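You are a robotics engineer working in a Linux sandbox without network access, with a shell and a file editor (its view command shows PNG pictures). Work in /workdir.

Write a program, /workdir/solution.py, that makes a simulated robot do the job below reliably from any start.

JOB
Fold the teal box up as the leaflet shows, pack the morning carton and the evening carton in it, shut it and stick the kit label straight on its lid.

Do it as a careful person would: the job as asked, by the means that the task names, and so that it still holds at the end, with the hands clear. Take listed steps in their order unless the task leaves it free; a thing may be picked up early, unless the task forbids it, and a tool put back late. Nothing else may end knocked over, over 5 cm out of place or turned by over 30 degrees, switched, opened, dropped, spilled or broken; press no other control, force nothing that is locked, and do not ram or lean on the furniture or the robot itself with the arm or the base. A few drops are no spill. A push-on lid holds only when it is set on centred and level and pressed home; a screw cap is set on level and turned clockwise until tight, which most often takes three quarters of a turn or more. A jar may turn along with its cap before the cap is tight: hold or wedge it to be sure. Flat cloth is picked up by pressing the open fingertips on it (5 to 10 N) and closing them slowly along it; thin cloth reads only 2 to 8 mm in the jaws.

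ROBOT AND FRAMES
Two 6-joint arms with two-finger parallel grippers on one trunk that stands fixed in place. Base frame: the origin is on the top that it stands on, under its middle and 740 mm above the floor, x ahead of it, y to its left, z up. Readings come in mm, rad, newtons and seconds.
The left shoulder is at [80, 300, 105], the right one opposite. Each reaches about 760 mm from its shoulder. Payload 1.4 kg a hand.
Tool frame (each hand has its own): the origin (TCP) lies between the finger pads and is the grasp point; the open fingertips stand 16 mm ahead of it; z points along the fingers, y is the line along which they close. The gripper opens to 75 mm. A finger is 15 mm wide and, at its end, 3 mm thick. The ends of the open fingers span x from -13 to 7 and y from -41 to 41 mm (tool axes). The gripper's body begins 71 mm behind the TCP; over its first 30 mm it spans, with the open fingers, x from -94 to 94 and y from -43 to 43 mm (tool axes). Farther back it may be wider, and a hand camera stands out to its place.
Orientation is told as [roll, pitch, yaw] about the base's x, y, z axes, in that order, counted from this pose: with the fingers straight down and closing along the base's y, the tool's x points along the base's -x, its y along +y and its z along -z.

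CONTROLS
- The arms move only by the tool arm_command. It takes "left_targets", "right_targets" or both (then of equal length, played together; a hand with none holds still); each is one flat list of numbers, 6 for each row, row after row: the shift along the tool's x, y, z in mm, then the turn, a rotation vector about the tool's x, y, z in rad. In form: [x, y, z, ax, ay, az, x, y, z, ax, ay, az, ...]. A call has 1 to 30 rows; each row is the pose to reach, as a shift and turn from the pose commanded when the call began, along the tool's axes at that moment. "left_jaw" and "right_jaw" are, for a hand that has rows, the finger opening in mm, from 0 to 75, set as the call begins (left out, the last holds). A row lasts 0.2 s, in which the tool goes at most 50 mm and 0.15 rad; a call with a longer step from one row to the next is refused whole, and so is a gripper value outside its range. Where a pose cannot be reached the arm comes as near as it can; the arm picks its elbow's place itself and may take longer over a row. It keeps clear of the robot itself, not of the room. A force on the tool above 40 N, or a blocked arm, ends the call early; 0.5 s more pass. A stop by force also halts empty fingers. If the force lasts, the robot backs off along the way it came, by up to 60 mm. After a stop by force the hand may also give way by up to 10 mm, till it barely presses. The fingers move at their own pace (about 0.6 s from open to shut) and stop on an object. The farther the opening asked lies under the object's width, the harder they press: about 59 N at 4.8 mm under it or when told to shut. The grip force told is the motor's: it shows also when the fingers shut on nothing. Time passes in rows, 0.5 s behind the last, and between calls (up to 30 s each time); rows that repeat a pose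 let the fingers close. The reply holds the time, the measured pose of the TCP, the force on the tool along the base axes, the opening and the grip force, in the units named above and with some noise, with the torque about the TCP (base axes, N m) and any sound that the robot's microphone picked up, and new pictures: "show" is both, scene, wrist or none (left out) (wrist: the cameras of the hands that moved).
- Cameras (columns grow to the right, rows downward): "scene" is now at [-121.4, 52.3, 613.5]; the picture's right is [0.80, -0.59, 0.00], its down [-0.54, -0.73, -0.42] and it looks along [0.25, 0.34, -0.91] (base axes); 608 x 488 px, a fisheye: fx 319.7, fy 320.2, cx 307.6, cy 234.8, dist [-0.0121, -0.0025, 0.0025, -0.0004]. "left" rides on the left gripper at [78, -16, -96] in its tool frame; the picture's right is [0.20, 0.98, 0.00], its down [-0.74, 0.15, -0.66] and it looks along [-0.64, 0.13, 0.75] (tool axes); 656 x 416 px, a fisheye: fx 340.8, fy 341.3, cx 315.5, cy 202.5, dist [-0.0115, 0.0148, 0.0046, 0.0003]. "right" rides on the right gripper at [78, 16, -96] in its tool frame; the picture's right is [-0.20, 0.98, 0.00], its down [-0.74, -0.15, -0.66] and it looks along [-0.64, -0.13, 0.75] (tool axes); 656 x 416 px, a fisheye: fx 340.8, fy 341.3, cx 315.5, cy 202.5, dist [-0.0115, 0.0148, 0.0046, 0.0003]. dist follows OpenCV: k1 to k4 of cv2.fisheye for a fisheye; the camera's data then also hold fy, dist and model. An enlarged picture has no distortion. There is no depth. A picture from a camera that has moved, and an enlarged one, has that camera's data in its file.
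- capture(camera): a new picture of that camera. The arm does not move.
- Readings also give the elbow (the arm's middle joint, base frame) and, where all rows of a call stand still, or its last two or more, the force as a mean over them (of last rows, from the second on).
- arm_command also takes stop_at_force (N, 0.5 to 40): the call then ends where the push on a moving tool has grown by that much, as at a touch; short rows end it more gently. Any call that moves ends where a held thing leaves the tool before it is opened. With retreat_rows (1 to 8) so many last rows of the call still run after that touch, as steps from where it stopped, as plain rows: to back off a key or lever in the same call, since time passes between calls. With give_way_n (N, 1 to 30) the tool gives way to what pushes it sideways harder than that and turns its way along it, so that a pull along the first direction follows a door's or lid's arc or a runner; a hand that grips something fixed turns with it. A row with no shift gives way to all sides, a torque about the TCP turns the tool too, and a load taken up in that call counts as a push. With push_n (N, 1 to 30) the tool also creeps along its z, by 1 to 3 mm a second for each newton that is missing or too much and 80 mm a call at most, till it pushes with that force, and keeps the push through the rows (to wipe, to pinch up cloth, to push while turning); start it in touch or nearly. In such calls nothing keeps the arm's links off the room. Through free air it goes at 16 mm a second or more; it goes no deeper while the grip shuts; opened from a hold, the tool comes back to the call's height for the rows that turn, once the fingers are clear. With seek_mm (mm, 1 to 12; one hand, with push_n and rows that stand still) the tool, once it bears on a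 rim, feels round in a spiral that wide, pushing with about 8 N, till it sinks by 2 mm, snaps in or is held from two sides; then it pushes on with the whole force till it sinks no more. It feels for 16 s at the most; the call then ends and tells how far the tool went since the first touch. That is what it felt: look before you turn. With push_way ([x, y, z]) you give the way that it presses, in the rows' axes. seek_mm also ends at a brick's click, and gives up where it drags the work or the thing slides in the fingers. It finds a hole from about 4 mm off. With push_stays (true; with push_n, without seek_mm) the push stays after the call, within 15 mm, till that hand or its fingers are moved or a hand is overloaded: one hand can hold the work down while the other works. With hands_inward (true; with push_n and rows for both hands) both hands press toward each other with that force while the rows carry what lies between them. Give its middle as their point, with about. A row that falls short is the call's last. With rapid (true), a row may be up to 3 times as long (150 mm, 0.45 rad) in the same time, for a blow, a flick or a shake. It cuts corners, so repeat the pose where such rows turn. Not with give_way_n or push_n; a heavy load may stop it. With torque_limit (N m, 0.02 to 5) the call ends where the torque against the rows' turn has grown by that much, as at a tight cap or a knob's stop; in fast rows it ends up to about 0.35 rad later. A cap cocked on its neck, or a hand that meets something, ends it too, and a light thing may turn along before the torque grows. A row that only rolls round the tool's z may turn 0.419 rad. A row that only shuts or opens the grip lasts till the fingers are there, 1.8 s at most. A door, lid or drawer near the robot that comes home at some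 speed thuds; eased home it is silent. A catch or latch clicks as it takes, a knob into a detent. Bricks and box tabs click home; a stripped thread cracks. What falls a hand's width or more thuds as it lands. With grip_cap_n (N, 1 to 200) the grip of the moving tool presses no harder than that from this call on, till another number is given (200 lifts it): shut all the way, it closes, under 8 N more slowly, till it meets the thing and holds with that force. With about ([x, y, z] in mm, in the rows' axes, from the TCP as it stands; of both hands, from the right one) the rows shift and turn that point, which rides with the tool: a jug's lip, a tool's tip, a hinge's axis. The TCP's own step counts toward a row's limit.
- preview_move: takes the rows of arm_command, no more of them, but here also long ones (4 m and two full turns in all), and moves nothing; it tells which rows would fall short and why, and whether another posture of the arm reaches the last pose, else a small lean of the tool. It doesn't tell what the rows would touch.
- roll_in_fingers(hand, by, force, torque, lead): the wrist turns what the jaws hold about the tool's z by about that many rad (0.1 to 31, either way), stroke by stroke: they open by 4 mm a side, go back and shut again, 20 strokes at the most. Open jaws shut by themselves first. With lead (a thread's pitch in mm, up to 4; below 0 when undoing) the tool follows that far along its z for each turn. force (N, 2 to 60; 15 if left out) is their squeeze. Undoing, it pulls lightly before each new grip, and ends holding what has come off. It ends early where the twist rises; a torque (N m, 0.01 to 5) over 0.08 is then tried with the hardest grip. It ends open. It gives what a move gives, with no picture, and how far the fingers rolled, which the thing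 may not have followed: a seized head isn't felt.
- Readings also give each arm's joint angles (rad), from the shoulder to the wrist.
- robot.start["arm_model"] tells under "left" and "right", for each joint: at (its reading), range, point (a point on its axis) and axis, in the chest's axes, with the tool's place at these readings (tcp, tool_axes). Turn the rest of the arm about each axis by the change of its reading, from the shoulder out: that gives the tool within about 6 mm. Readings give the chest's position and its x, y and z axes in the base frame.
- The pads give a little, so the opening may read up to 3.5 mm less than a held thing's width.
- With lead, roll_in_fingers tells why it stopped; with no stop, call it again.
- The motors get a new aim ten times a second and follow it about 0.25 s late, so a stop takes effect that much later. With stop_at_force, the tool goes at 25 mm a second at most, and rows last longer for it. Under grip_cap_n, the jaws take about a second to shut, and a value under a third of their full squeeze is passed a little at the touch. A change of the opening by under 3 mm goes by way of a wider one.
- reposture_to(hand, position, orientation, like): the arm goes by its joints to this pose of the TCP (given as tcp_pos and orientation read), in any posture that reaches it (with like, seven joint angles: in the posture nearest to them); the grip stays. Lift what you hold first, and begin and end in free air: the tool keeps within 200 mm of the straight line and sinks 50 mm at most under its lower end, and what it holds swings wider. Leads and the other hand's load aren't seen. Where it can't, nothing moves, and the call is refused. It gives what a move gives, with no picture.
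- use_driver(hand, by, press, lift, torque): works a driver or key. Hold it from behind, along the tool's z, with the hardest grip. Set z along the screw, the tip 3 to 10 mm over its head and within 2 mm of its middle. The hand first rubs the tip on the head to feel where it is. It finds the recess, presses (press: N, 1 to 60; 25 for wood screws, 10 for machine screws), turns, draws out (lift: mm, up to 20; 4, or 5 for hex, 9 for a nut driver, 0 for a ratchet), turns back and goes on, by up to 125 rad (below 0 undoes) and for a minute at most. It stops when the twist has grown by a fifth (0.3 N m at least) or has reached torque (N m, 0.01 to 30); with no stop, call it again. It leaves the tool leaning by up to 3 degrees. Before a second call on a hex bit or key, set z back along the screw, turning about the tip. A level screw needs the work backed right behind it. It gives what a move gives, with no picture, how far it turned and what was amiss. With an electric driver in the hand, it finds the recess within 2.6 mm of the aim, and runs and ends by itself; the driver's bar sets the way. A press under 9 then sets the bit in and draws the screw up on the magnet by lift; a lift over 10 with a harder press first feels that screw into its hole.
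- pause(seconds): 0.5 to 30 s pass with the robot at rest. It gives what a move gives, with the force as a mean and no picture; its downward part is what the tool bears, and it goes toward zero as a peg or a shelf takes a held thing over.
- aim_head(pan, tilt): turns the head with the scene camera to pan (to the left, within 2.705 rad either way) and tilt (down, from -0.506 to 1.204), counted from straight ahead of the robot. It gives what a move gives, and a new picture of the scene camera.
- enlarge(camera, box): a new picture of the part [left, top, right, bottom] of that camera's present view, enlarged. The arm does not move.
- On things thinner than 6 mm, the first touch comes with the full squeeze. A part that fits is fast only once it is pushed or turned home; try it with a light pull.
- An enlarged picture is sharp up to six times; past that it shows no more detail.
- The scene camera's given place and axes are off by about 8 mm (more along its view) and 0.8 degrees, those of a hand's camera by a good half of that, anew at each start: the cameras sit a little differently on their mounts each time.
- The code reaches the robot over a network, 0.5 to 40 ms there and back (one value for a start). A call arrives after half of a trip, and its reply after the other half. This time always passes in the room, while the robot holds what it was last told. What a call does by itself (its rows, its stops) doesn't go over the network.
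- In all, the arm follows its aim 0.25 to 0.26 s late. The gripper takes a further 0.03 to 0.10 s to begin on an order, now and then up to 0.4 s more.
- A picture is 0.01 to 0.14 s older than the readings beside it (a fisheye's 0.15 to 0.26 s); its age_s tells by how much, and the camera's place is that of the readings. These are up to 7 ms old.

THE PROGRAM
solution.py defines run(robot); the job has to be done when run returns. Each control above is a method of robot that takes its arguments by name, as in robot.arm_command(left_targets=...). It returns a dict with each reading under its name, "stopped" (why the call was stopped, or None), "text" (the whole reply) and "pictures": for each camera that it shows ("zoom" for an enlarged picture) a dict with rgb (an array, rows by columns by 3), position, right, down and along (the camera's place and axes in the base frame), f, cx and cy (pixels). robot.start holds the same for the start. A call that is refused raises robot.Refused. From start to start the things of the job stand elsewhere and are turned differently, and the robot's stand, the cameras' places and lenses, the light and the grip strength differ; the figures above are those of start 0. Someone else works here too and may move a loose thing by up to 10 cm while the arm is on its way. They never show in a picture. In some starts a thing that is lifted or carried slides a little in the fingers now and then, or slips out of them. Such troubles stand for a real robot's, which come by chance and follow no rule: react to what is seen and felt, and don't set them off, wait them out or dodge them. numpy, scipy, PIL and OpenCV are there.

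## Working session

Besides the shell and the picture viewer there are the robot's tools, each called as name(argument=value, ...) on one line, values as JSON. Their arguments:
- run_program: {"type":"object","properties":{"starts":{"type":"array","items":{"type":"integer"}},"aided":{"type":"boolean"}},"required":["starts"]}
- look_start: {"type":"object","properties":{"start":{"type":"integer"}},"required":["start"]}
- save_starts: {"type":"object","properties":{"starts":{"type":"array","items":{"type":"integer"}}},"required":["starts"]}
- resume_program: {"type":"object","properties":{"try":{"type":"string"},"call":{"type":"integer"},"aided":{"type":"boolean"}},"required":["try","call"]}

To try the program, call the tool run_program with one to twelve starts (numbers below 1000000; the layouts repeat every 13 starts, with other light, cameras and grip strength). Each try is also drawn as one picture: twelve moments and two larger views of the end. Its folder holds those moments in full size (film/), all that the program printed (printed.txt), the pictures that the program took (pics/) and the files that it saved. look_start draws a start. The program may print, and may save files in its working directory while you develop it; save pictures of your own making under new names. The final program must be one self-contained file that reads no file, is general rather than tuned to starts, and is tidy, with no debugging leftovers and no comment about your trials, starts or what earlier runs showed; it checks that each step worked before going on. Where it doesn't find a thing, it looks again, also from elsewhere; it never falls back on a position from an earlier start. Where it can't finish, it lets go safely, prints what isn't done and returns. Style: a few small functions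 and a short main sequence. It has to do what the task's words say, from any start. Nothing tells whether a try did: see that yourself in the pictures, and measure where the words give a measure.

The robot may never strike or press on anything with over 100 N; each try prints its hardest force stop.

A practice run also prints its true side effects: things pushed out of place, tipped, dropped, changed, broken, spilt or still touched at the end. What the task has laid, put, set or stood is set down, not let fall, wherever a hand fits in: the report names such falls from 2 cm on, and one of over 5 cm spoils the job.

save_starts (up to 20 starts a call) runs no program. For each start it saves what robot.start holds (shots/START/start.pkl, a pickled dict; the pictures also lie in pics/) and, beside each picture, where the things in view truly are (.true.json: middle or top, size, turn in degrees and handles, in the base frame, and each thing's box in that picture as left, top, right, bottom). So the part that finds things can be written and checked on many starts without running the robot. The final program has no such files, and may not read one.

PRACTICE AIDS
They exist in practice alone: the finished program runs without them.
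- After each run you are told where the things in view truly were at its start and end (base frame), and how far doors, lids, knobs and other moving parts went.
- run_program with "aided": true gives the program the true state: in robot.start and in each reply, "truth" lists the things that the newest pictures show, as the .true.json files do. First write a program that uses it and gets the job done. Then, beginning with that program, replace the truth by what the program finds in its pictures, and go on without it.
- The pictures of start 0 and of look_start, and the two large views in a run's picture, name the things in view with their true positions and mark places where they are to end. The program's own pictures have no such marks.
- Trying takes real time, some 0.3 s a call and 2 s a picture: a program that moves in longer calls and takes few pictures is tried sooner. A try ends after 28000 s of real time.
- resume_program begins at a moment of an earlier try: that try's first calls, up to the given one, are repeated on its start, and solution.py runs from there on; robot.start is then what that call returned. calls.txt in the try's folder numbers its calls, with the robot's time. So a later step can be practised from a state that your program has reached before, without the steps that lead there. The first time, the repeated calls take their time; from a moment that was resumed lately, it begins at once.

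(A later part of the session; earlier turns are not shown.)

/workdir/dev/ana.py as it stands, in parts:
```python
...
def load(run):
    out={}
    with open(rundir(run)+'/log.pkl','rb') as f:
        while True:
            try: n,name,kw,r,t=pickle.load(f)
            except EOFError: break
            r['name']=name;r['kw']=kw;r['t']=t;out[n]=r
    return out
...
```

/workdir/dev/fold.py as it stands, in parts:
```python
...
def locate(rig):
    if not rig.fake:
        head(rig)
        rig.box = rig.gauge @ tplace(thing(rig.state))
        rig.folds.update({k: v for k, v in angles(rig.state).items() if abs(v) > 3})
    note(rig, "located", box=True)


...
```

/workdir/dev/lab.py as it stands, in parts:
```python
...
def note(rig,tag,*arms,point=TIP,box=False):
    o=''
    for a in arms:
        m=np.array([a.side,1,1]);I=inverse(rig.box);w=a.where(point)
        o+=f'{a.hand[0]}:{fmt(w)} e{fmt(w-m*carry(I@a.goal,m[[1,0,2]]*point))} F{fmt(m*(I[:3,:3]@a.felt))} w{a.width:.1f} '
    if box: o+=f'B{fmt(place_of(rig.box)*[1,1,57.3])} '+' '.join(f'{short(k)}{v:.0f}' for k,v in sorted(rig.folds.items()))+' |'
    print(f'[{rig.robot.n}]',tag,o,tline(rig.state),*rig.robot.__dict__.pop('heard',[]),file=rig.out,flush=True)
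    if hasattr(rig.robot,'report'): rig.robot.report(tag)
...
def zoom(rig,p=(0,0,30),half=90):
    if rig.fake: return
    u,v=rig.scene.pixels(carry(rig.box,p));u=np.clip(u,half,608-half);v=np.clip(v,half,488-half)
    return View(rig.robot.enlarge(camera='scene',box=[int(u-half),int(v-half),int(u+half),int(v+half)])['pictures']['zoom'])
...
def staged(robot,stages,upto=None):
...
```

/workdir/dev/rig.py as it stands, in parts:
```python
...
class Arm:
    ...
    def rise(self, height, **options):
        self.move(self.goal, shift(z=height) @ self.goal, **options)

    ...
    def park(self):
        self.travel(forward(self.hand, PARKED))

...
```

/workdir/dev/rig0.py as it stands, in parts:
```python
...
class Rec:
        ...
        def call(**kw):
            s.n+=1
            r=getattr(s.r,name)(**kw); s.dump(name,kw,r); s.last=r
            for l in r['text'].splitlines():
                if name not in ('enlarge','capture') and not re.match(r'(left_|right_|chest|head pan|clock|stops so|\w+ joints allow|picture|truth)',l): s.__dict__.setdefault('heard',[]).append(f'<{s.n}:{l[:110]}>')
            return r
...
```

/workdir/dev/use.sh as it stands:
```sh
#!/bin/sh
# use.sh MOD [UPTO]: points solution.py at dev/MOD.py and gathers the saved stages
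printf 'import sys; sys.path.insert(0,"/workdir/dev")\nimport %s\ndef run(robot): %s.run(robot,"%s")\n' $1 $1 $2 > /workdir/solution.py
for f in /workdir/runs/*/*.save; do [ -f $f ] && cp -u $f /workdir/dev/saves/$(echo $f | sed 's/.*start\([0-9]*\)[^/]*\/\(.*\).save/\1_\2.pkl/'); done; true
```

```bash
cd /workdir/dev; cat lay.py see.py cal.py
```

```text
from rig import *
from lab import note  # dev
import itertools

FACING = -np.pi / 2
# The middle and the mean radius of the flat blank's friction on the table.
BALANCE, SPREAD = np.array([0.0, 50.0, 0.0]), 125.0
# Spots on the right half of its edge where a fingertip may push it, with the way inward.
EDGES = [(15, -110.3, 0, 1), (70, -110.3, 0, 1), (131, -78, -1, 0), (185, -47, 0, 1), (210.5, -28, -1, 0), (210.5, 28, -1, 0),
         (185, 47, 0, -1), (131, 78, -1, 0), (127, 170, -1, 0), (105, 194, -0.33, -0.94), (73, 230, -1, 0), (30, 262, 0, -1)]


def crowding(rig, B, spare):
    """How badly the flat blank at B would be in the way of the other things."""
    rim = carry(B, RIM_POINT[::4])[:, :2]
    cost = 5 * max(0, rim[:, 0].max() + 15 - rig.wall_ahead) + 5 * max(0, rig.wall_behind + 15 - rim[:, 0].min())
    for x, y, radius, height in rig.posts()[5:]:
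        cost += height / 9 * max(0, radius + spare - np.linalg.norm(rim - [x, y], axis=1).min())
    return cost


def working_place(rig):
    """The freest place for the flat blank between the arms, with its lid pointing away from the robot."""
    places = [place(x, y, FACING) for x in np.arange(min(rig.edge - 90, 240), 90, -10) for y in np.arange(-300, 301, 10)]
    return min(places, key=lambda B: crowding(rig, B, 25) - 0.6 * B[0, 3] + 0.3 * abs(B[1, 3]))


def pushes():
    """The ways to push the flat blank: the spot on its edge, the direction and how the blank then moves, step by step."""
    for (x, y, dx, dy), s, slant in itertools.product(EDGES, (1, -1), (-0.3, 0, 0.3)):
        spot, way = np.array([s * x, y, 0.0]), carry(turn("z", slant), [s * dx, dy, 0])
        spin = np.cross(spot - BALANCE, way) / (SPREAD**2 + np.sum((spot - BALANCE) ** 2))
        step = shift(*spot + 8 * way) @ turn("z", 8 * spin[2]) @ shift(*-spot)
        yield spot, way, [np.linalg.matrix_power(step, n) for n in range(26)]


def pushing_pose(arm, spot, way, places):
    """The pose in the blank's frame with which the arm's trailing fingertips can follow it through the places."""
    across, best = np.cross(way, [0, 0, 1]), (10, None)
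    for trail, lean, camera in itertools.product((0.15, 0.4), (-0.6, -0.3, 0, 0.3, 0.6), (across, -across, way)):
        T = aim(spot, lean * across - trail * way - [0, 0, 1], camera)
        T = T @ shift(5 if T[2, 0] > 0 else -5.8, 0, -16.3)
        if min(margin(arm.hand, shift(z=z) @ B @ T) for B in (places[0], places[-1]) for z in (0, 40)) > 0.1:
            room = min(arm.room(B @ T) for B in places[::4] + places[-1:])
            best = max(best, (room, T), key=lambda option: option[0])
    return best[1]


def plan_push(rig, goal):
    """The push that brings the blank nearest to the goal: arm, pose and direction in the blank's frame, places passed."""

    def cost(B):
        off = np.linalg.norm(carry(B, BALANCE) - carry(goal, BALANCE))
        return np.hypot(0.8 * off, 150 * place_of(inverse(goal) @ B)[2]) + 0.3 * off + risk(B)

    def risk(B):
        return crowding(rig, B, 8) + 4 * max(0, carry(B, BALANCE)[0] + 30 - rig.edge)

    options = []
    for spot, way, steps in pushes():
        places = [rig.box @ step for step in steps]
        worst = np.maximum.accumulate([risk(B) for B in places])
        options += [(cost(places[n]) + 2 * (worst[n] - worst[0]), spot, way, places[:n + 1]) for n in range(1, len(places))]
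    for _, spot, way, places in sorted(options, key=lambda option: option[0]):
        for arm in sorted(rig.arms.values(), key=lambda arm: arm.side * carry(rig.box, spot)[1]):
            if (T := pushing_pose(arm, spot, way, [rig.box @ shift(*-20 * way)] + places)) is not None:
                return arm, T, way, places
    raise Trouble("the flat box lies out of reach")


def push_blank(rig, goal):
    arm, T, way, places = plan_push(rig, goal)
    poses = [places[0] @ shift(*-16 * way) @ T] + [B @ shift(*-2 * way) @ T for B in places]
    # Beyond the table's edge the card droops, so the fingertips go lower there.
    poses = [shift(z=-np.clip(0.4 * (P[0, 3] - rig.edge - 15), 0, 10)) @ P for P in poses]
    arm.travel(shift(z=40) @ poses[0], jaw=1)
    arm.move(shift(z=8) @ poses[0], *[(P, np.array([0, 0, -0.8])) for P in poses], step=9)
    note(rig, f"pushed {len(places)} {place_of(places[-1]) * [1, 1, 57.3]}", arm)  # dev
    arm.move(shift(z=12) @ places[-1] @ shift(*-6 * way) @ T, shift(z=40) @ places[-1] @ T)
    rig.box = places[-1]
    arm.park()


def lay_out(rig):
    """Pushes the flat blank to the working place."""
    for _ in range(20):
        survey(rig)
        goal = working_place(rig)
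        if (np.abs(place_of(inverse(goal) @ rig.box)) < [16, 12, 0.07]).all():
            return
        push_blank(rig, goal)
    raise Trouble("the flat box could not be brought between the arms")


def viewpoints(arm, middle, count):
    """Widely differing poses about a point, from each of which the hand's camera sees much of the flat blank."""
    chance, rim = np.random.default_rng(0), carry(arm.rig.box, RIM_POINT)

    def draw(roll):
        p = middle + chance.uniform([-130, -130, 30], [110, 130, 100]) + [0, 60 * SIDE[arm.hand], 0]
        away = unit((p - [60, 300 * SIDE[arm.hand], 0]) * [1, 1, 0])
        lean = chance.uniform(-0.1, 0.8) * away + chance.uniform(-0.4, 0.4) * np.cross(away, [0, 0, 1])
        return aim(p, lean - [0, 0, 1], -away) @ turn("z", roll + chance.uniform(-0.3, 0.3))

    def merit(T):
        camera = T @ mount(arm.hand)
        rays = unit(carry(inverse(camera), rim))
        seen = (rays[:, 2] > 0.6) & (np.abs(rays[:, 1] + 0.15) < 0.4)
        return (seen * unit(camera[:3, 3] - rim)[:, 2]).sum() + 20 * min(arm.room(T) - 28, 0)

    return [max((draw(roll) for _ in range(30)), key=merit) for roll in np.linspace(-1.5, 1.5, count)]


def calibrate(rig):
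    """Learns both arms' errors and the blank's exact place from the hands' views of it."""
    sights, tips = [], []
    for arm in rig.arms.values():
        seen = []
        for T in viewpoints(arm, working_place(rig)[:3, 3], 11):
            if arm.room(T) < 20:
                continue
            arm.travel(T, jaw=75)
            view = arm.look()
            if sight := sight_blank(view, rig.box):
                sights.append((arm.hand, arm.q, *sight))
            seen.append(view)
        tips.append((arm.hand, seen[0], sight_fingertips(seen, mount(arm.hand))))
        note(rig, f"sights {len(sights)} tips {len(seen)}")  # dev
        arm.park()
    errors, rig.box, rest = fit_errors(sights, tips, rig.box)
    for hand, arm in rig.arms.items():
        arm.errors = errors[hand]
    note(rig, f"calibrated {rest:.2f}", box=True)  # dev


from lab import survey  # dev
import cv2
import numpy as np
from scipy.ndimage import map_coordinates
from scipy.optimize import least_squares
from scipy.spatial.transform import Rotation
from box import *


class View:
    """A picture with its lens; points are given in the camera's own frame."""

    def __init__(self, picture):
        self.data, self.rgb = picture, picture["rgb"]
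        axes = np.array([picture["right"], picture["down"], picture["along"]]).T
        self.told = frame(Rotation.from_matrix(axes).as_matrix(), picture["position"])
        self.pose = self.told
        r, g, b = cv2.split(self.rgb.astype(np.float32))
        self.teal = cv2.GaussianBlur(np.minimum(g, b + 10) - r, (0, 0), 0.7)
        self.level = np.median(self.teal[self.teal > 25]) if (self.teal > 25).any() else 50.0

    def pixels(self, points, pose=None):
        d = carry(inverse(self.pose if pose is None else pose), points)
        p = self.data
        if p.get("model") == "fisheye":
            r = np.maximum(np.hypot(d[..., 0], d[..., 1]), 1e-9)
            angle = np.arctan2(r, d[..., 2])
            scale = angle * np.polyval([*p["dist"][::-1], 1], angle**2) / r
        else:
            scale = 1 / np.maximum(d[..., 2], 1e-6)
        return d[..., :2] * scale[..., None] * [p["f"], p.get("fy", p["f"])] + [p["cx"], p["cy"]]

    def plan(self, image, plane, xs, ys):
        """The image as it lies in the xy plane of a frame, rows along ys."""
        X, Y = np.meshgrid(xs, ys)
        uv = self.pixels(carry(plane, np.dstack([X, Y, 0 * X]))).astype(np.float32)
        return cv2.remap(image, uv[..., 0], uv[..., 1], cv2.INTER_LINEAR)


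def silhouette(view, camera, folds):
    """Rim points that outline the box for a camera given in the box's frame: panels, points, pixels, outward ways."""
    inside = np.array([carry(inverse(F), camera[:3, 3])[2] > 0 for F in panel_frames(folds).values()])
    points = RIM_POINT + np.outer(inside[RIM_PANEL], [0, 0, CARD])
    uv, ahead = (view.pixels(folded(folds, RIM_PANEL, points + d * RIM_WAY), camera) for d in (0, 0.5))
    covered = np.zeros(view.teal.shape, np.uint8)
    for number in range(len(PANELS)):
        cv2.fillPoly(covered, [np.round(np.clip(uv[RIM_PANEL == number], -9999, 9999)).astype(np.int32)], 1)
    out = unit((ahead - uv + 1e-9) @ [[0, 1], [-1, 0]])
    cover = [sum(map_coordinates(covered, (uv + s * d * out).T[::-1], order=0, cval=9) for d in (3, 6)) for s in (1, -1)]
    keep = (cover[0] + cover[1] == 2) & (cover[0] != 1) & RIM_WAY.any(1)
    return RIM_PANEL[keep], points[keep], uv[keep], (out * (1.0 - cover[0][:, None]))[keep]


def teal_edges(view, camera, folds, reach):
    """The silhouette's points for which the teal ends within reach: panels, points, found pixels, outward ways."""
    panels, points, uv, out = silhouette(view, camera, folds)
    steps = np.arange(-reach - 3, reach + 3.01, 0.5)
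    line = uv[:, None] + steps[None, :, None] * out[:, None]
    teal = map_coordinates(view.teal, [line[..., 1], line[..., 0]], order=1, cval=np.nan)
    drop = np.nan_to_num(teal[:, :-8] - teal[:, 8:], nan=-99) - 0.002 * view.level * np.abs(steps[4:-4])
    k = np.clip(drop.argmax(1), 2, len(steps) - 11)
    window = teal[np.arange(len(k))[:, None], k[:, None] + np.arange(-2, 11)]
    weight = np.clip(-np.diff(window), 0, None) ** 2
    at = steps[k] - 0.75 + 0.5 * (weight @ np.arange(12)) / (weight.sum(1) + 1e-9)
    found = (window[:, 0] - window[:, -1] > 0.5 * view.level) & np.isfinite(at)
    return panels[found], points[found], (uv + at[:, None] * out)[found], out[found]


def edge_misses(view, camera, folds, edges):
    panels, points, uv, out = edges
    return ((view.pixels(folded(folds, panels, points), camera) - uv) * out).sum(1)


def match_blank(view, guess, span, angles, cell=2.5):
    """Best place of the flat blank's shape in the view within span of a guess, and how well it fits."""
    n, m = int(290 / cell), int(span / cell)
    grid = np.arange(-n - m, n + m + 1) * cell
    seen = view.plan((view.teal > 0.5 * view.level).astype(np.float32), guess @ shift(z=CARD), grid, grid)
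    best = (-1.0, guess)
    for angle in angles:
        filled = np.zeros((2 * n + 1, 2 * n + 1), np.float32)
        corners = np.round(carry(turn("z", angle), RIM_POINT)[:, :2] / cell + n).astype(np.int32)
        for number in range(len(PANELS)):
            cv2.fillPoly(filled, [corners[RIM_PANEL == number]], 1)
        rim = filled - cv2.GaussianBlur(filled, (0, 0), 12 / cell)
        _, score, _, (i, j) = cv2.minMaxLoc(cv2.matchTemplate(seen, rim / (rim * filled).sum(), cv2.TM_CCORR))
        if score > best[0]:
            best = (score, guess @ shift((i - m) * cell, (j - m) * cell) @ turn("z", angle))
    return best[1], best[0]


def sight_blank(view, guess):
    """The camera's pose in the flat blank's frame with a weight matrix for its errors, or None."""
    camera = inverse(match_blank(view, guess, 60, np.radians(np.arange(-8, 9, 2)))[0]) @ view.pose
    for reach in (20, 14, 8, 4, 3):
        edges = teal_edges(view, camera, {}, reach)
        if len(edges[0]) < 50:
            return None

        def misses(row):
            return np.r_[edge_misses(view, camera @ from_row(row), {}, edges), 0.03 * row[:3], 6 * row[3:]]

        fit = least_squares(misses, np.zeros(6), loss="cauchy", f_scale=reach / 6, x_scale=[1] * 3 + [0.004] * 3)
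        camera = camera @ from_row(fit.x)
    good = np.abs(fit.fun[:-6]) < 1.0
    if good.sum() < 50 or good.mean() < 0.7:
        return None
    J = np.array([(misses(d) - misses(-d))[:-6][good] / (2 * d.sum()) for d in np.diag([0.1] * 3 + [5e-4] * 3)])
    return camera, np.linalg.cholesky(J @ J.T / good.sum() + 1e-9 * np.eye(6)).T


def fit_box(views, box, folds, loose, reaches=(16, 10, 5, 3)):
    """The box's place and the angles of its loose creases in the views, and how many edge points bear them out."""

    def unpack(v):
        return box @ place(*v[:3] * [15, 15, 0.1]), {**folds, **{n: folds[n] + 8 * d for n, d in zip(loose, v[3:])}}

    def misses(v):
        B, angles = unpack(v)
        return np.concatenate([v] + [edge_misses(w, inverse(B) @ w.pose, angles, e) for w, e in zip(views, edges)])

    v = np.zeros(3 + len(loose))
    for reach in reaches:
        B, angles = unpack(v)
        edges = [teal_edges(view, inverse(B) @ view.pose, angles, reach) for view in views]
        v = least_squares(misses, v, loss="cauchy", f_scale=reach / 5, ftol=1e-3).x
    return *unpack(v), (np.abs(misses(v)[len(v):]) < 1.5).sum()


TIP_MARKS = np.array([[5.7, 38.3, 15.0], [5.7, -38.3, 15.0]])


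def sight_fingertips(views, mount):
    """Pixels of the two open fingertips, which alone stay dark in all of a hand's views."""
    bright, tips = np.sort([view.rgb[..., 1] for view in views], 0)[-2].astype(np.float32), []
    for mark in TIP_MARKS:
        tip, root = views[0].pixels([mark, mark + [-4, 3 * np.sign(mark[1]), -35]], mount)
        u, v = np.round(tip).astype(int)
        patch = cv2.resize(bright[v - 45:v + 75, u - 60:u + 60], None, fx=4, fy=4, interpolation=cv2.INTER_CUBIC)
        dark = patch < (np.percentile(patch, 5) + np.percentile(patch[:100], 30)) / 2
        _, labels, stats, _ = cv2.connectedComponentsWithStats(dark.astype(np.uint8))
        rows, cols = np.nonzero(labels == 1 + stats[1:, cv2.CC_STAT_AREA].argmax())
        spots = (np.c_[cols, rows] - 1.5) / 4 + [u - 60, v - 45]
        ahead = spots @ unit(tip - root)
        tips.append(spots[ahead > ahead.max() - 1.5].mean(0))
    return np.array(tips)
from see import *

# Joint zeros, flex of joints 2 to 5 under gravity, pose of the arm's foot, pose of the camera on its mount.
ERROR_MEAN = np.array([0] * 6 + [0.0015, 0.001, 0.01, 0.02] + [0] * 12, float)
ERROR_SPREAD = np.array([0.025] * 6 + [0.001, 0.001, 0.005, 0.008] + [3, 3, 3, 0.02, 0.02, 1e-6] + [4, 4, 7] + [0.006] * 3)


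def mount(hand):
    s = SIDE[hand]
    return aim([78.3, -16.3 * s, -96.8], [-0.642, 0.134 * s, 0.755], [0.204 * s, 0.979, 0])


def gravity_torques(hand, q):
    """Rough load of the arm's own weight on joints 2 to 5, in N m."""
    frames = links(hand, q)
    centres = [carry(F, c) for F, c in zip(frames, ([0, 0, 132], [122, 0, 54], [55, 0, 0], [5, 0, 0], [-40, 0, -90]))]
    masses = np.array([1.5, 1.0, 0.47, 0.4, 0.7])
    torques = []
    for i, F in enumerate(frames[:4]):
        lever, axis = masses[i:] @ (centres[i:] - F[:3, 3]), F[:3, 1] if i < 3 else SIDE[hand] * F[:3, 2]
        torques.append(9.81e-3 * (lever[0] * axis[1] - lever[1] * axis[0]))
    return np.array(torques)


def true_pose(hand, errors, q, torques=None):
    torques = gravity_torques(hand, q) if torques is None else torques
    foot = shift(60, 300 * SIDE[hand], 64)
    bent = q + errors[:6] + np.r_[0, errors[6:10] * torques, 0]
    return foot @ from_row(errors[10:16]) @ inverse(foot) @ forward(hand, bent)


def fit_errors(sights, tips, blank):
    """Errors of both arms and the blank's place that explain what the hands saw, and what is left unexplained.

    sights: (hand, joints, camera pose in the blank's frame, weights); tips: (hand, view, fingertip pixels)
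    """
    loads, n = [gravity_torques(hand, q) for hand, q, *_ in sights], len(ERROR_MEAN)

    def unpack(v):
        errors = {hand: ERROR_MEAN + ERROR_SPREAD * v[i * n:(i + 1) * n] for i, hand in enumerate(SIDE)}
        return errors, blank @ place(*v[2 * n:] * [30, 30, 0.1])

    def misses(v):
        errors, B = unpack(v)
        mounts = {hand: mount(hand) @ from_row(errors[hand][16:]) for hand in SIDE}
        out = [v]
        for (hand, q, seen, weights), load in zip(sights, loads):
            camera = true_pose(hand, errors[hand], q, load) @ mounts[hand]
            out.append(weights @ to_row(inverse(B @ seen) @ camera) / 0.3)
        for hand, view, pixels in tips:
            out.append((view.pixels(TIP_MARKS, mounts[hand]) - pixels).ravel() / 0.7)
        return np.concatenate(out)

    fit = least_squares(misses, np.zeros(2 * n + 3), method="lm", ftol=1e-3)
    return *unpack(fit.x), fit.fun[len(fit.x):].std()
```

```bash
cd /workdir/dev; cat fake.py tf.py t4.py show.py geo.py rig0.py; cat ../runs/039*/out.txt; ls ../runs/039*/ ../runs/039*/film
```

```text
"""kinematic stand-in for the robot: python3 fake.py MOD STARTS [FROM] ; reports limits, steps and near misses per note()"""
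import sys,os,pickle,importlib,numpy as np
from geo import *
FIX=[('table',np.eye(4),blk((-300,900),(-900,900),(-50,0))),('pole',np.eye(4),cyl((0,0,0),(0,0,600),22)),('polefoot',np.eye(4),cyl((0,0,0),(0,0,40),50))]+[(n,shift(60,y),cyl((0,0,0),(0,0,100),42)) for n,y in (('footL',300),('footR',-300))]
SHAPE={'feeder':blk((-60,60),(-59,59),(0,75)),'morning':blk((-46,46),(-22,22),(0,17)),'evening':blk((-46,46),(-22,22),(0,17))}
D=Dist(FIX+[(n,np.eye(4),v) for n,v in SHAPE.items()])
BOX=int(os.environ.get('BOX',0));DRAW=os.environ.get('DRAW','').split(',');IMS=[]
class Refused(Exception): pass
class Fake:
    Refused=Refused
    def __init__(s,no):
        s.start=pickle.load(open(f'/workdir/shots/{no%13}/start.pkl','rb'));s.st=dict(s.start);s.T={h:rpy_pose(s.st[h+'_tcp_pos'],s.st[h+'_orientation']) for h in SIDE};s.n=0;s.t=0;s.bad={};s.no=no
    def flag(s,k,v): s.bad[k]=min(v,s.bad.get(k,99))
    def pieces(s): return [arm_pieces(h,joints(h,s.T[h]),s.st[h+'_gripper_width']) for h in SIDE]
    def report(s,tag):
        if s.bad: print(f'{s.no} [{s.n}] {tag}:',', '.join(f'{k} {v:.2g}' for k,v in sorted(s.bad.items(),key=lambda x:x[1])[:7]))
        s.bad={}
        if any(d and tag.startswith(d) for d in DRAW):
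            B=s.rig.box;ps=s.true()[0]+s.true()[1]+box_pieces(B,s.rig.folds)+s.things()+FIX[1:]
            for e in ((60,-330,420),(0,420,330)):
                im=draw(ps,eye(carry(B,e),carry(B,[0,0,60])),f=520)[0];cv2.putText(im,tag,(4,14),0,.5,(200,0,0));IMS.append(im)
    def things(s): return [(n,T,SHAPE[n]) for n,T in s.rig.things.items() if n in SHAPE]
    def true(s,i=-1):
        return [arm_pieces(h,joints(h,a.log[i][0]) if getattr(a,'log',0) else joints(h,a.goal),s.st[h+'_gripper_width']) for h,a in s.rig.arms.items()]
    def set(s,h,T):
        s.T[h]=T;s.st=dict(s.st);T=forward(h,s.rig.arms[h].wanted);s.st[h+'_tcp_pos']=T[:3,3];s.st[h+'_orientation']=pose_rpy(T)
    def reposture_to(s,hand,position,orientation):
        s.n+=1;s.t+=1.3;s.set(hand,rpy_pose(position,orientation));return s.st
    def arm_command(s,**k):
        s.n+=1;n=max(len(k.get(h+'_targets',[])) for h in SIDE)//6
        for h in SIDE:
            if h+'_jaw' in k: s.st[h+'_gripper_width']=k[h+'_jaw']
        for i in range(n):
            P=s.true(i)
            for d,a,b in D.near(*P,5)[:1]: s.flag('ARMS '+a[:3]+'/'+b[:3],d)
            C=[arm_pieces(h,joints(h,s.T[h]@from_row(np.array(k[h+'_targets'][6*i:6*i+6])) if h+'_targets' in k else s.T[h]),s.st[h+'_gripper_width']) for h in SIDE]
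            for d,a,b in D.near(*C,2)[:1]: s.flag('GUARD '+a[:3]+'/'+b[:3],d)
            for h,p in zip(SIDE,P):
                if h+'_targets' not in k: continue
                T=s.rig.arms[h].log[i][0];m=margin(h,T)
                if m<.06: q=joints(h,T);s.flag(f'LIMIT {h} J{1+np.minimum(q-LOW,HIGH-q).argmin()}',m)
                for d,a,b in D.near(p[3:],FIX+s.things()+p[:1],8):
                    if not (b=='table' and a[1]=='f' and a[3] in '01'): s.flag(a[:4]+'/'+b,d)
                if BOX:
                    for d,a,b in D.near(p[3:],box_pieces(s.rig.box,s.rig.folds),2):
                        if not (a[1]=='f' and a[3]=='0' and BOX==1): s.flag(a[:3]+'/'+b,d)
        for h in SIDE:
            if h+'_targets' in k:
                P=[s.T[h]@from_row(r) for r in np.reshape(k[h+'_targets'],(-1,6))]
                for a,b in zip([s.T[h]]+P,P):
                    r=to_row(inverse(a)@b)
                    if np.linalg.norm(r[:3])>50 or np.linalg.norm(r[3:])>.15: s.flag('STEP '+h,-np.linalg.norm(r[3:]))
                s.set(h,P[-1]);s.rig.arms[h].log=None
        s.t+=.2*n+.5;return s.st
    def pause(s,seconds): s.n+=1;s.t+=seconds;return s.st
    def aim_head(s,**k): s.n+=1;return s.st
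    def capture(s,**k): s.n+=1;return s.st
    def enlarge(s,**k): s.n+=1;return dict(s.st,pictures={'zoom':s.start['pictures']['scene']})
if __name__=='__main__':
    import rig
    rows=rig.Arm.rows
    def logged(a,path): a.log=path;return rows(a,path)
    rig.Arm.rows=logged
    m=importlib.import_module(sys.argv[1])
    for no in (range(13) if sys.argv[2]=='all' else map(int,sys.argv[2].split(','))):
        os.makedirs(f'/tmp/fake_start{no}',exist_ok=True);os.chdir(f'/tmp/fake_start{no}')
        f=Fake(no)
        try: m.run(f,*sys.argv[3:4])
        except rig.Trouble as e: print('TROUBLE',e)
        f.report('end');print(no,'calls',f.n,'time',round(f.t),'box',place_of(f.rig.box))
    if IMS:
        from mont import mont;mont(IMS,4,400)
"""fake-run wrapper: TF='mod:f1,f2' FOLDS='{...}' python3 fake.py tf 10"""
from fold import *
from lab import *
import importlib
def run(robot,upto=None):
    m,fs=os.environ['TF'].split(':');m=importlib.import_module(m)
    def start(rig):
        survey(rig);rig.box=place(*eval(os.environ.get('AT','(253,0,-90)'))*np.array([1,1,np.pi/180]));rig.folds=eval(os.environ.get('FOLDS','{}'))
        if os.environ.get('GRIP'): grip_front(rig.arms[os.environ['GRIP']])
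    staged(robot,[('start',start)]+[(f,getattr(m,f)) for f in fs.split(',')])
from fake import *
from fold import *
from lab import *
import itertools
os.makedirs('/tmp/fake_start10',exist_ok=True);os.chdir('/tmp/fake_start10')
rig=Lab(Fake(10));W,H=rig.arms['right'],rig.arms['left']
def g(a,b): 
    n=D.near(arm_pieces('right',joints('right',a),30),arm_pieces('left',joints('left',b),75),60);return f'{n[0][0]:3.0f}' if n else ' 60'
for name,hs,pt,w in (('slant-90/30',(30,5,-90),(-20,38.5,0),(85,23,53)),('slant-90/42',(42,5,-90),(-20,38.5,0),(85,23,53)),('slant-72/35',(35,0,-72),(-20,38.5,0),(85,23,53)),('paddle',(62,21,0),(-12,0,-11),(85,0,55))):
  print(name)
  for x in (250,):
    for y in (-160,-80,0,80,160,220):
      o=''
      for yaw in (-125,-110,-100,-90,-75):
        rig.box=place(x,y,np.radians(yaw));h=H.at(w,hs,pt)[0];a=W.at((91,-8,25),(-5,28,0),(0.5,-20,16))[0]
        o+=f' | {margin("left",h):5.2f} {margin("right",a):5.2f} {g(a,h)}'
      print(f'{x} {y:4d}',o)
"""show.py RUN COLS WIDTH calls... : pictures of these calls from the run's log -> pics/m.png"""
from ana import *
L=load(sys.argv[1]);ims=[]
for a in sys.argv[4:] or [n for n in L if L[n]['name']=='enlarge']:
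    n=int(a);im=lp(L[n])['rgb'].copy();w=int(sys.argv[3]);im=cv2.resize(im,(w,im.shape[0]*w//im.shape[1]),interpolation=cv2.INTER_AREA);cv2.putText(im,str(n),(3,14),0,.5,(255,255,0));ims.append(im)
mont(ims,int(sys.argv[2]),int(sys.argv[3]))
"""convex-piece model of the arms and the box, a z-buffer renderer and distances"""
import numpy as np, cv2, mujoco
from scipy.spatial import ConvexHull
from box import *
def blk(x,y,z): return np.array([(a,b,c) for a in x for b in y for c in z],float)
def cyl(a,b,r,n=14):
    a,b=np.array(a,float),np.array(b,float);d=unit(b-a);u=unit(np.cross(d,[.3,.5,.8]));v=np.cross(d,u)
    return np.array([e+r*(np.cos(t)*u+np.sin(t)*v) for e in (a,b) for t in np.arange(n)*2*np.pi/n])
SEC=[(16,-5,5.8,0,1.8),(-11,-30,6,0.6,6.6),(-32,-50,6.3,2,15),(-48,-72,6.5,3,21.5),(-58,-94,6.6,3.5,25),(-66,-95,6.6,3.5,25)]
FINGER=[np.array([(x,y,z) for z,x0,x1,y0,y1 in SEC[i:i+2] for x in (x0,x1) for y in (y0,y1)],float) for i in range(5)]
def parts(h):
    s=SIDE[h];c=np.array([78.3,-16.3*s,-96.8]);C=aim(c,[-.642,.134*s,.755],[.204*s,.979,0])
    return {0:[('upper',np.r_[cyl((0,-32,0),(0,32,0),33),cyl((0,-32,264),(0,32,264),33)])],
     1:[('elbow',np.r_[cyl((0,-46,0),(0,46,0),34),blk((40,70),(-42,42),(35,85))]),('fore',np.r_[blk((70,),(-27,27),(35,85)),cyl((245,-34,60),(245,34,60),31)])],
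     2:[('w4',blk((-10,45),(-36,36),(-10,60))),('m5',cyl((74,0,33),(74,0,92),31))],
     3:[('m6',cyl((-32,0,0),(34,0,0),31))],
     4:[('motor',cyl((-44,0,-150),(-44,0,-88),29)),('plate',blk((-95,6.5),(-43,43),(-90,-66))),('lump',blk((-93,-73),(-15,15),(-112,-90))),('stalk',cyl((-18,-4*s,-126),(80,-17*s,-114),6,6)),('cam',carry(C,blk((-12,12),(-12,12),(-26,-2))))]}
def arm_pieces(h,q,w):
    F=links(h,q);o=[(h[0].upper()+n,F[i],v) for i,ps in PARTS[h].items() for n,v in ps]
    for s in (1,-1): o+=[(f"{h[0].upper()}f{'+-'[s<0]}{i}",F[4]@shift(y=s*w/2),v*[1,s,1]) for i,v in enumerate(FINGER)]
    return o
PARTS={h:parts(h) for h in SIDE}
PV={n:np.array([(x,y,z) for x,y in P[3] for z in (0,3)],float) for n,P in PANELS.items()}
def box_pieces(B,A): return [(n,B@F,PV[n]) for n,F in panel_frames(A).items()]
class Dist:
    def __init__(s,extra=()):
        ps=arm_pieces('left',np.ones(6),0)+arm_pieces('right',np.ones(6),0)+box_pieces(np.eye(4),{})+list(extra);s.id={p[0]:i for i,p in enumerate(ps)}
        x='<mujoco><asset>'+''.join(f'<mesh name="m{i}" vertex="{" ".join(map(str,p[2].ravel()/100))}"/>' for i,p in enumerate(ps))+'</asset><worldbody>'+''.join(f'<body mocap="true"><geom type="mesh" mesh="m{i}"/></body>' for i in range(len(ps)))+'</worldbody></mujoco>'
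        s.m=mujoco.MjModel.from_xml_string(x);s.d=mujoco.MjData(s.m)
    def put(s,ps):
        I=[s.id[p[0]] for p in ps];T=np.array([p[1] for p in ps]);s.d.mocap_pos[I]=T[:,:3,3]/100;s.d.mocap_quat[I]=Rotation.from_matrix(T[:,:3,:3]).as_quat()[:,[3,0,1,2]];return np.array(I)
    def near(s,a,b,far=30):
        I,J=s.put(a),s.put(b);mujoco.mj_kinematics(s.m,s.d);P,r=s.d.geom_xpos,s.m.geom_rbound;o=[]
        for i,j in zip(*np.nonzero(np.linalg.norm(P[I,None]-P[J],axis=2)-r[I,None]-r[J]<far/100)):
            d=mujoco.mj_geomDistance(s.m,s.d,I[i],J[j],far/100,None)*100
            if d<far-1e-6 and d!=0: o.append((round(d,1),a[i][0],b[j][0]))
        return sorted(o)
HULL={}
def draw(ps,C,size=(500,400),f=900,proj=None,bg=None):
    W,H=size;Z=np.zeros((H,W),np.float32);im=np.full((H,W,3),225,np.uint8) if bg is None else bg.copy();ID=np.zeros((H,W),np.int32);I=inverse(C)
    for k,(n,T,v) in enumerate(ps):
        if n not in HULL: hl=ConvexHull(v);HULL[n]=(hl.simplices,hl.equations[:,:3])
        M=I@T;p=carry(M,v)
        if p[:,2].min()<15: continue
        uv=p[:,:2]/p[:,2:]*f+[W/2,H/2] if proj is None else proj(carry(T,v))
        col=np.array((60,190,180) if n in PANELS else (230,140,110) if n[0]=='L' else (130,140,240) if n[0]=='R' else (220,220,120))
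        for t,N in zip(HULL[n][0],HULL[n][1]@M[:3,:3].T):
            if N@p[t[0]]>=0: continue
            q=uv[t];x0,y0=np.maximum(np.floor(q.min(0)).astype(int),0);x1,y1=np.minimum(np.ceil(q.max(0)).astype(int)+1,[W,H]);A=np.c_[q,np.ones(3)]
            if x1<=x0 or y1<=y0 or abs(np.linalg.det(A))<.5: continue
            m=np.zeros((y1-y0,x1-x0),np.uint8);cv2.fillConvexPoly(m,((q-[x0,y0])*16).astype(np.int32),1,8,4)
            c=np.linalg.solve(A,1/p[t,2]);z=np.minimum(c[0]*np.arange(x0,x1)+c[1]*np.arange(y0,y1)[:,None]+c[2],(1/p[t,2]).max());m=(m>0)&(z>Z[y0:y1,x0:x1])
            Z[y0:y1,x0:x1][m]=z[m];im[y0:y1,x0:x1][m]=col*(.45+.55*abs(N@unit([-.35,-.6,-.7])));ID[y0:y1,x0:x1][m]=k+1
    e=(ID!=np.roll(ID,1,0))|(ID!=np.roll(ID,1,1));im[e]=im[e]*.5
    return im,ID
def eye(p,at): z=unit(np.array(at,float)-p);return aim(p,z,np.cross(z,[0,0,1]) if abs(z[2])<.999 else [0,-1,0])
import re, cv2, pickle, time, numpy as np
from kin import *
np.set_printoptions(precision=2,suppress=True,linewidth=170)
class Rec:
    """wraps the robot and records every call"""
    def __init__(s,robot):
        s.r=robot; s.start=robot.start; s.Refused=robot.Refused; s.f=open('log.pkl','wb'); s.n=0; s.last=robot.start
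        s.dump('start',{},robot.start)
    def dump(s,name,kw,r):
        r2=dict(r); r2['pictures']={c:{k:v for k,v in p.items() if k!='rgb'} for c,p in r.get('pictures',{}).items()}
        for c,p in r.get('pictures',{}).items(): r2['pictures'][c]['png']=cv2.imencode('.png',p['rgb'])[1]
        pickle.dump((s.n,name,kw,r2,time.time()),s.f); s.f.flush()
    def __getattr__(s,name):
        if name=='report': raise AttributeError
        def call(**kw):
            s.n+=1
            r=getattr(s.r,name)(**kw); s.dump(name,kw,r); s.last=r
            for l in r['text'].splitlines():
                if name not in ('enlarge','capture') and not re.match(r'(left_|right_|chest|head pan|clock|stops so|\w+ joints allow|picture|truth)',l): s.__dict__.setdefault('heard',[]).append(f'<{s.n}:{l[:110]}>')
            return r
        return call
def project(p,P):
    d=(np.asarray(P,float)-p['position'])@np.array([p['right'],p['down'],p['along']]).T
    if p.get('model')=='fisheye':
        r=np.hypot(d[...,0],d[...,1]); th=np.arctan2(r,d[...,2]); k=p['dist']
        g=th*(1+k[0]*th**2+k[1]*th**4+k[2]*th**6+k[3]*th**8)/np.maximum(r,1e-9)
    else: g=1/d[...,2]
    return np.stack([p['cx']+p['f']*g*d[...,0],p['cy']+p.get('fy',p['f'])*g*d[...,1]],-1)
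=== call 240 t=526.2 next: roll
[242] risen r:(89.0 -16.2 105.0) e(0.8 1.8 -0.5) F(-0.6 -0.5 0.5) w0.0  box[268,-4,2]-86/0 B85 lBE84 lFE84 rFE90 rI3 rO89 rT4
[243] 150 r:(54.6 -7.5 86.0) e(4.0 0.5 -1.7) F(-1.3 -0.3 -0.7) w0.0  box[268,-4,2]-86/0 lBE84 lFE84 rBE90 rFE90 rI13 rO90 rT46
[244] 189 r:(36.7 -9.1 58.6) e(-5.2 -1.1 1.2) F(1.2 -0.2 -0.3) w59.6  box[268,-4,2]-86/0 F91 lBE84 lFE84 rBE89 rFE90 rI11 rO86 rT90
[245] 46 r:(89.9 -10.1 45.5) e(0.2 -2.1 -2.1) F(-1.0 0.1 0.8) w46.3  box[268,-4,2]-86/0 F91 lBE84 lFE84 rBE90 rFE90 rI9 rO90 rT94
[246] 18 g0.3 r:(67.8 -10.2 48.4) e(0.6 -2.2 1.0) F(-2.0 1.1 -1.6) w46.2  box[268,-4,2]-86/0 F91 lBE84 lFE84 rBE90 rFE90 rI9 rO90 rT96
[247] held g0.6 r:(67.7 -10.0 48.1) e(0.5 -2.0 0.7) F(-1.8 0.8 -1.2) w46.0  box[268,-4,2]-86/0 F91 lBE84 lFE84 rBE90 rFE90 rI9 rO90 rT96
[248] 38 g0.6 r:(67.2 -7.1 20.8) e(-0.2 0.9 -0.6) F(-0.7 -0.6 -1.8) w46.0  box[268,-4,2]-86/0 F91 lBE84 lFE84 rBE90 rFE90 rI43 rO90 rT97
[249] 38 g1.1 r:(72.6 -6.5 12.9) e(1.1 1.5 -0.7) F(-0.5 -0.5 -1.6) w37.9  box[268,-4,2]-86/0 F91 lBE84 lFE84 rBE90 rFE90 rI54 rO90 rT97
[250] shut g7.8 r:(82.2 -8.2 10.9) e(-0.5 -0.2 -1.5) F(0.5 -0.9 1.0) w14.7  box[268,-4,2]-86/0 F91 lBE84 lFE84 rBE90 rFE90 rI105 rO90 rT70
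[251] pause g35.0 r:(85.6 -7.9 10.8) e(2.9 0.1 -1.6) F(0.1 -1.2 1.6) w8.6  box[268,-4,2]-86/0 B85 lBE84 lFE84 rBE90 rFE90 rI109 rO90 rT71
[252] cap 30 g34.6 r:(85.6 -7.9 10.9) e(2.9 0.1 -1.5) F(0.1 -1.2 1.5) w8.6  box[268,-4,2]-86/0 B85 lBE84 lFE84 rBE90 rFE90 rI109 rO90 rT71
[253] cap 8 g34.1 r:(85.5 -8.0 10.9) e(2.8 0.0 -1.5) F(0.2 -1.3 1.8) w8.6  box[268,-4,2]-86/0 B85 lBE84 lFE84 rBE90 rFE90 rI109 rO90 rT71
[254] 36 g0.1 r:(85.4 -8.6 10.7) e(2.7 -0.6 -1.6) F(0.2 -1.0 1.3) w35.7  box[268,-4,2]-86/0 B85 lBE84 lFE84 rBE90 rFE90 rI109 rO90 rT70
=== call 254 t=561.1 next: end
../runs/039_start10/:
526.2.save
561.1.save
calls.txt
film
film.png
log.pkl
out.txt
pics
printed.txt
solution.py

../runs/039_start10/film:
00_526s.png
01_526s.png
02_526s.png
03_554s.png
04_554s.png
05_554s.png
06_554s.png
07_554s.png
08_554s.png
09_561s.png
10_561s.png
11_561s.png
```

```bash
cd /workdir; cd dev; cat ana.py; python3 -c "
from ana import *
L=load('039')
for n in (250,251,254):
    print(n,L[n]['r']['text'][:1500] if 'r' in L[n] else L[n].keys())
"; cat ../runs/039*/printed.txt; tail -5 ../runs/039*/calls.txt
```

```text
import sys,glob,pickle,json,numpy as np,cv2
sys.path.insert(0,'/workdir/dev')
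from PIL import Image
from kin import *
from rig0 import project
from mont import mont
def rundir(run):
    a=str(run).split("_"); return sorted(glob.glob(f"/workdir/runs/{int(a[0]):03d}_"+(f"start{a[1]}" if len(a)>1 else "*")))[0]
def load(run):
    out={}
    with open(rundir(run)+'/log.pkl','rb') as f:
        while True:
            try: n,name,kw,r,t=pickle.load(f)
            except EOFError: break
            r['name']=name;r['kw']=kw;r['t']=t;out[n]=r
    return out
def pic(run,n,cam=None):
    f=sorted(glob.glob(f'{rundir(run)}/pics/{n:03d}_{cam or "*"}.png'))[0]
    p=json.load(open(f[:-3]+'json'));p={k:(np.array(v) if isinstance(v,list) else v) for k,v in p.items()};p['rgb']=np.array(Image.open(f).convert('RGB'));return p
def tool(r,h): return rpy_pose(r[h+'_tcp_pos'],r[h+'_orientation'])
def ortho(p,T,xr,yr,s=3,grid=10):
    xs=np.arange(xr[0],xr[1],1/s);ys=np.arange(yr[1],yr[0],-1/s)
    X,Y=np.meshgrid(xs,ys);uv=project(p,carry(T,np.stack([X,Y,0*X],-1))).astype(np.float32)
    im=cv2.remap(p['rgb'],uv[...,0],uv[...,1],cv2.INTER_CUBIC)
    if grid:
        o=im.copy()
        for x in range(int(np.ceil(xr[0]/grid))*grid,xr[1],grid):
            u=int((x-xr[0])*s);cv2.line(o,(u,0),(u,len(ys)),(255,0,0) if x%(5*grid)==0 else (255,255,0),1)
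        for y in range(int(np.ceil(yr[0]/grid))*grid,yr[1],grid):
            v=int((yr[1]-y)*s);cv2.line(o,(0,v),(len(xs),v),(255,0,0) if y%(5*grid)==0 else (255,255,0),1)
        im=cv2.addWeighted(im,.75,o,.25,0)
        for x in range(int(np.ceil(xr[0]/grid/5))*grid*5,xr[1],grid*5): cv2.putText(im,str(x),(int((x-xr[0])*s)+2,12),0,.4,(255,0,255))
        for y in range(int(np.ceil(yr[0]/grid/5))*grid*5,yr[1],grid*5): cv2.putText(im,str(y),(2,int((yr[1]-y)*s)-2),0,.4,(255,0,255))
    return im

def lp(r,cam=None):
    c=cam or list(r['pictures'])[0]; p=dict(r['pictures'][c]); p['rgb']=cv2.imdecode(p['png'],1); return p
def truebox(r):
    t=[x for x in r['truth'] if x['name']=='teal box'][0]
    return shift(*t['centre'][:2],0)@turn('z',np.radians(t['yaw']))
250 dict_keys(['stopped', 'text', 'clock', 'left_tcp_pos', 'left_orientation', 'left_force', 'left_mean force', 'left_wrist_torque', 'left_gripper_width', 'left_gripper_force', 'left_joint angles', 'left_elbow', 'right_tcp_pos', 'right_orientation', 'right_force', 'right_mean force', 'right_wrist_torque', 'right_gripper_width', 'right_gripper_force', 'right_joint angles', 'right_elbow', "right joints allow a turn about the tool's z of", 'chest position', 'chest axes', 'head pan, tilt', 'truth', 'pictures', 'name', 'kw', 't'])
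251 dict_keys(['stopped', 'text', 'clock', 'left_tcp_pos', 'left_orientation', 'left_force', 'left_mean force', 'left_wrist_torque', 'left_gripper_width', 'left_gripper_force', 'left_joint angles', 'left_elbow', 'right_tcp_pos', 'right_orientation', 'right_force', 'right_mean force', 'right_wrist_torque', 'right_gripper_width', 'right_gripper_force', 'right_joint angles', 'right_elbow', 'chest position', 'chest axes', 'head pan, tilt', 'truth', 'pictures', 'name', 'kw', 't'])
254 dict_keys(['stopped', 'text', 'clock', 'left_tcp_pos', 'left_orientation', 'left_force', 'left_mean force', 'left_wrist_torque', 'left_gripper_width', 'left_gripper_force', 'left_joint angles', 'left_elbow', 'right_tcp_pos', 'right_orientation', 'right_force', 'right_mean force', 'right_wrist_torque', 'right_gripper_width', 'right_gripper_force', 'right_joint angles', 'right_elbow', "right joints allow a turn about the tool's z of", 'chest position', 'chest axes', 'head pan, tilt', 'truth', 'pictures', 'name', 'kw', 't'])
250 555.7 s arm_command
251 557.2 s pause
252 558.5 s arm_command
253 559.8 s arm_command
254 561.1 s arm_command
```

```bash
cd /workdir/dev; python3 -c "
from ana import *
L=load('039')
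for n in (250,254):
    print(n,L[n]['text'][-700:])
for t in L[254]['truth']: print(t)
"
```

```text
250 , -0.01]
left_gripper_width: 0.0
left_gripper_force: 39.9
left_joint angles: [0.527, -0.171, 0.0, 2.983, -0.756, 1.239, 1.127]
left_elbow: [37.8, 316.3, 364.2]
right_tcp_pos: [257.5, -83.9, 26.4]
right_orientation: [-0.009, -0.476, 0.09]
right_force: [0.6, -0.5, -0.2]
right_mean force: [1.05, 1.98, 0.7]
right_wrist_torque: [0.19, 0.15, -0.01]
right_gripper_width: 14.7
right_gripper_force: 7.8
right_joint angles: [0.929, -0.023, 0.0, 2.26, 0.576, 1.925, 0.78]
right_elbow: [64.5, -288.1, 368.0]
right joints allow a turn about the tool's z of: [1.222, -2.967]
chest position: [-0.2, 0.0, 104.8]
chest axes: [[1.0, 0.0, 0.0001], [0.0, 1.0, 0.0], [-0.0001, 0.0, 1.0]]
head pan, tilt: [-0.016, 1.051]
254 0.04]
left_gripper_width: 0.0
left_gripper_force: 40.1
left_joint angles: [0.527, -0.171, 0.0, 2.983, -0.757, 1.239, 1.127]
left_elbow: [37.8, 316.3, 364.2]
right_tcp_pos: [257.3, -86.7, 26.2]
right_orientation: [-0.018, -0.475, 0.092]
right_force: [0.8, 2.3, 0.6]
right_mean force: [1.01, 2.02, 0.36]
right_wrist_torque: [0.03, -0.02, -0.08]
right_gripper_width: 35.7
right_gripper_force: 0.1
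right_joint angles: [0.925, -0.024, 0.0, 2.262, 0.585, 1.929, 0.778]
right_elbow: [64.5, -288.1, 368.0]
right joints allow a turn about the tool's z of: [1.222, -2.967]
chest position: [-0.2, 0.0, 104.8]
chest axes: [[1.0, 0.0, 0.0001], [0.0, 1.0, 0.0], [-0.0001, 0.0, 1.0]]
head pan, tilt: [-0.016, 1.051]
{'name': 'teal box', 'centre': [268.0, -4.0, 2.0], 'size': [176.0, 103.0, 3.0], 'yaw': -86.0, 'tilt': 0, 'foot_top_z': [0.0, 3.0]}
{'name': 'morning carton', 'centre': [205.0, -449.0, 9.0], 'size': [92.0, 45.0, 17.0], 'yaw': 78.0, 'tilt': 0, 'foot_top_z': [0.0, 17.0]}
{'name': 'teal box inside', 'top': [272.0, -4.0, 3.0], 'size': [132.0, 76.0], 'yaw': -86.0}
{'name': 'evening carton', 'centre': [261.0, -321.0, 9.0], 'size': [92.0, 45.0, 17.0], 'yaw': 141.0, 'tilt': 0, 'foot_top_z': [0.0, 17.0]}
{'name': 'kit label', 'centre': [266.0, 375.0, 75.0], 'size': [60.0, 85.0, 0.0], 'yaw': 127.0, 'tilt': 0, 'foot_top_z': [74.0, 76.0]}
{'name': 'teal box right front ear', 'centre': [245.0, -91.0, 29.0], 'handles': [[262.0, -90.0, 25.0]], 'moves': 'turns', 'axis': [0.01, 0.0, 1.0], 'pivot': [223.0, -92.0, 32.0], 'now': 89.5, 'shut_open': [90.0, 0.0]}
{'name': 'teal box right outer wall', 'centre': [274.0, -92.0, 31.0], 'moves': 'turns', 'axis': [-1.0, -0.07, 0.0], 'pivot': [274.0, -92.0, 2.0], 'now': 89.8, 'shut_open': [90.0, 0.0]}
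{'name': 'teal box right inner wall', 'centre': [273.0, -85.0, 34.0], 'handles': [[273.0, -84.0, 13.0]], 'moves': 'turns', 'axis': [-1.0, -0.07, 0.0], 'pivot': [274.0, -86.0, 63.0], 'now': 108.7, 'shut_open': [90.0, 0.0]}
{'name': 'teal box left back ear', 'centre': [294.0, 85.0, 31.0], 'handles': [[276.0, 86.0, 29.0]], 'moves': 'turns', 'axis': [0.08, 0.01, 1.0], 'pivot': [316.0, 84.0, 32.0], 'now': 84.3, 'shut_open': [90.0, 0.0]}
{'name': 'teal box left front ear', 'centre': [234.0, 81.0, 29.0], 'handles': [[250.0, 84.0, 25.0]], 'moves': 'turns', 'axis': [-0.01, 0.0, -1.0], 'pivot': [211.0, 77.0, 32.0], 'now': 84.2, 'shut_open': [90.0, 0.0]}
{'name': 'teal box right wall top', 'centre': [274.0, -89.0, 62.0], 'moves': 'turns', 'axis': [-1.0, -0.07, 0.0], 'pivot': [274.0, -92.0, 61.0], 'now': 69.8, 'shut_open': [90.0, 0.0]}
{'name': 'teal box right back ear', 'centre': [305.0, -87.0, 31.0], 'handles': [[288.0, -88.0, 29.0]], 'moves': 'turns', 'axis': [-0.08, -0.01, -1.0], 'pivot': [328.0, -85.0, 32.0], 'now': 89.5, 'shut_open': [90.0, 0.0]}
{'name': 'teal box left outer wall', 'centre': [260.0, 114.0, 2.0], 'moves': 'turns', 'axis': [1.0, 0.07, 0.0], 'pivot': [262.0, 84.0, 2.0], 'now': 0.9, 'shut_open': [90.0, 0.0]}
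{'name': 'teal box left lid wing', 'centre': [322.0, 98.0, 110.0], 'handles': [[322.0, 119.0, 120.0]], 'moves': 'turns', 'axis': [0.09, 0.01, 1.0], 'pivot': [323.0, 77.0, 108.0], 'now': 0.1, 'shut_open': [90.0, 0.0]}
{'name': 'teal box left wall top', 'centre': [258.0, 147.0, 2.0], 'moves': 'turns', 'axis': [1.0, 0.07, 0.0], 'pivot': [258.0, 143.0, 2.0], 'now': 0.3, 'shut_open': [90.0, 0.0]}
{'name': 'teal box back wall', 'centre': [322.0, 0.0, 31.0], 'moves': 'turns', 'axis': [0.07, -1.0, 0.0], 'pivot': [319.0, 0.0, 2.0], 'now': 85.3, 'shut_open': [90.0, 0.0]}
```

```bash
cd /workdir/dev; cat > e5.py <<'E'
from e4 import *
def free(rig):
    arm,holder=rig.arms['right'],rig.arms['left']
    arm.rise(70);note(rig,'up',arm)
    arm.park();locate(rig);zoom(rig,(80,0,30),40)
    holder.rise(50);note(rig,'paddle off',holder)
    holder.park();locate(rig);zoom(rig,(80,0,30),40)
    rig.call('pause',seconds=10);locate(rig);zoom(rig,(0,0,30),90)
def run(robot,upto=None): staged(robot,[('end',free),('end2',0)],upto)
E
sh use.sh e5 end2
```

```text
(no output)
```

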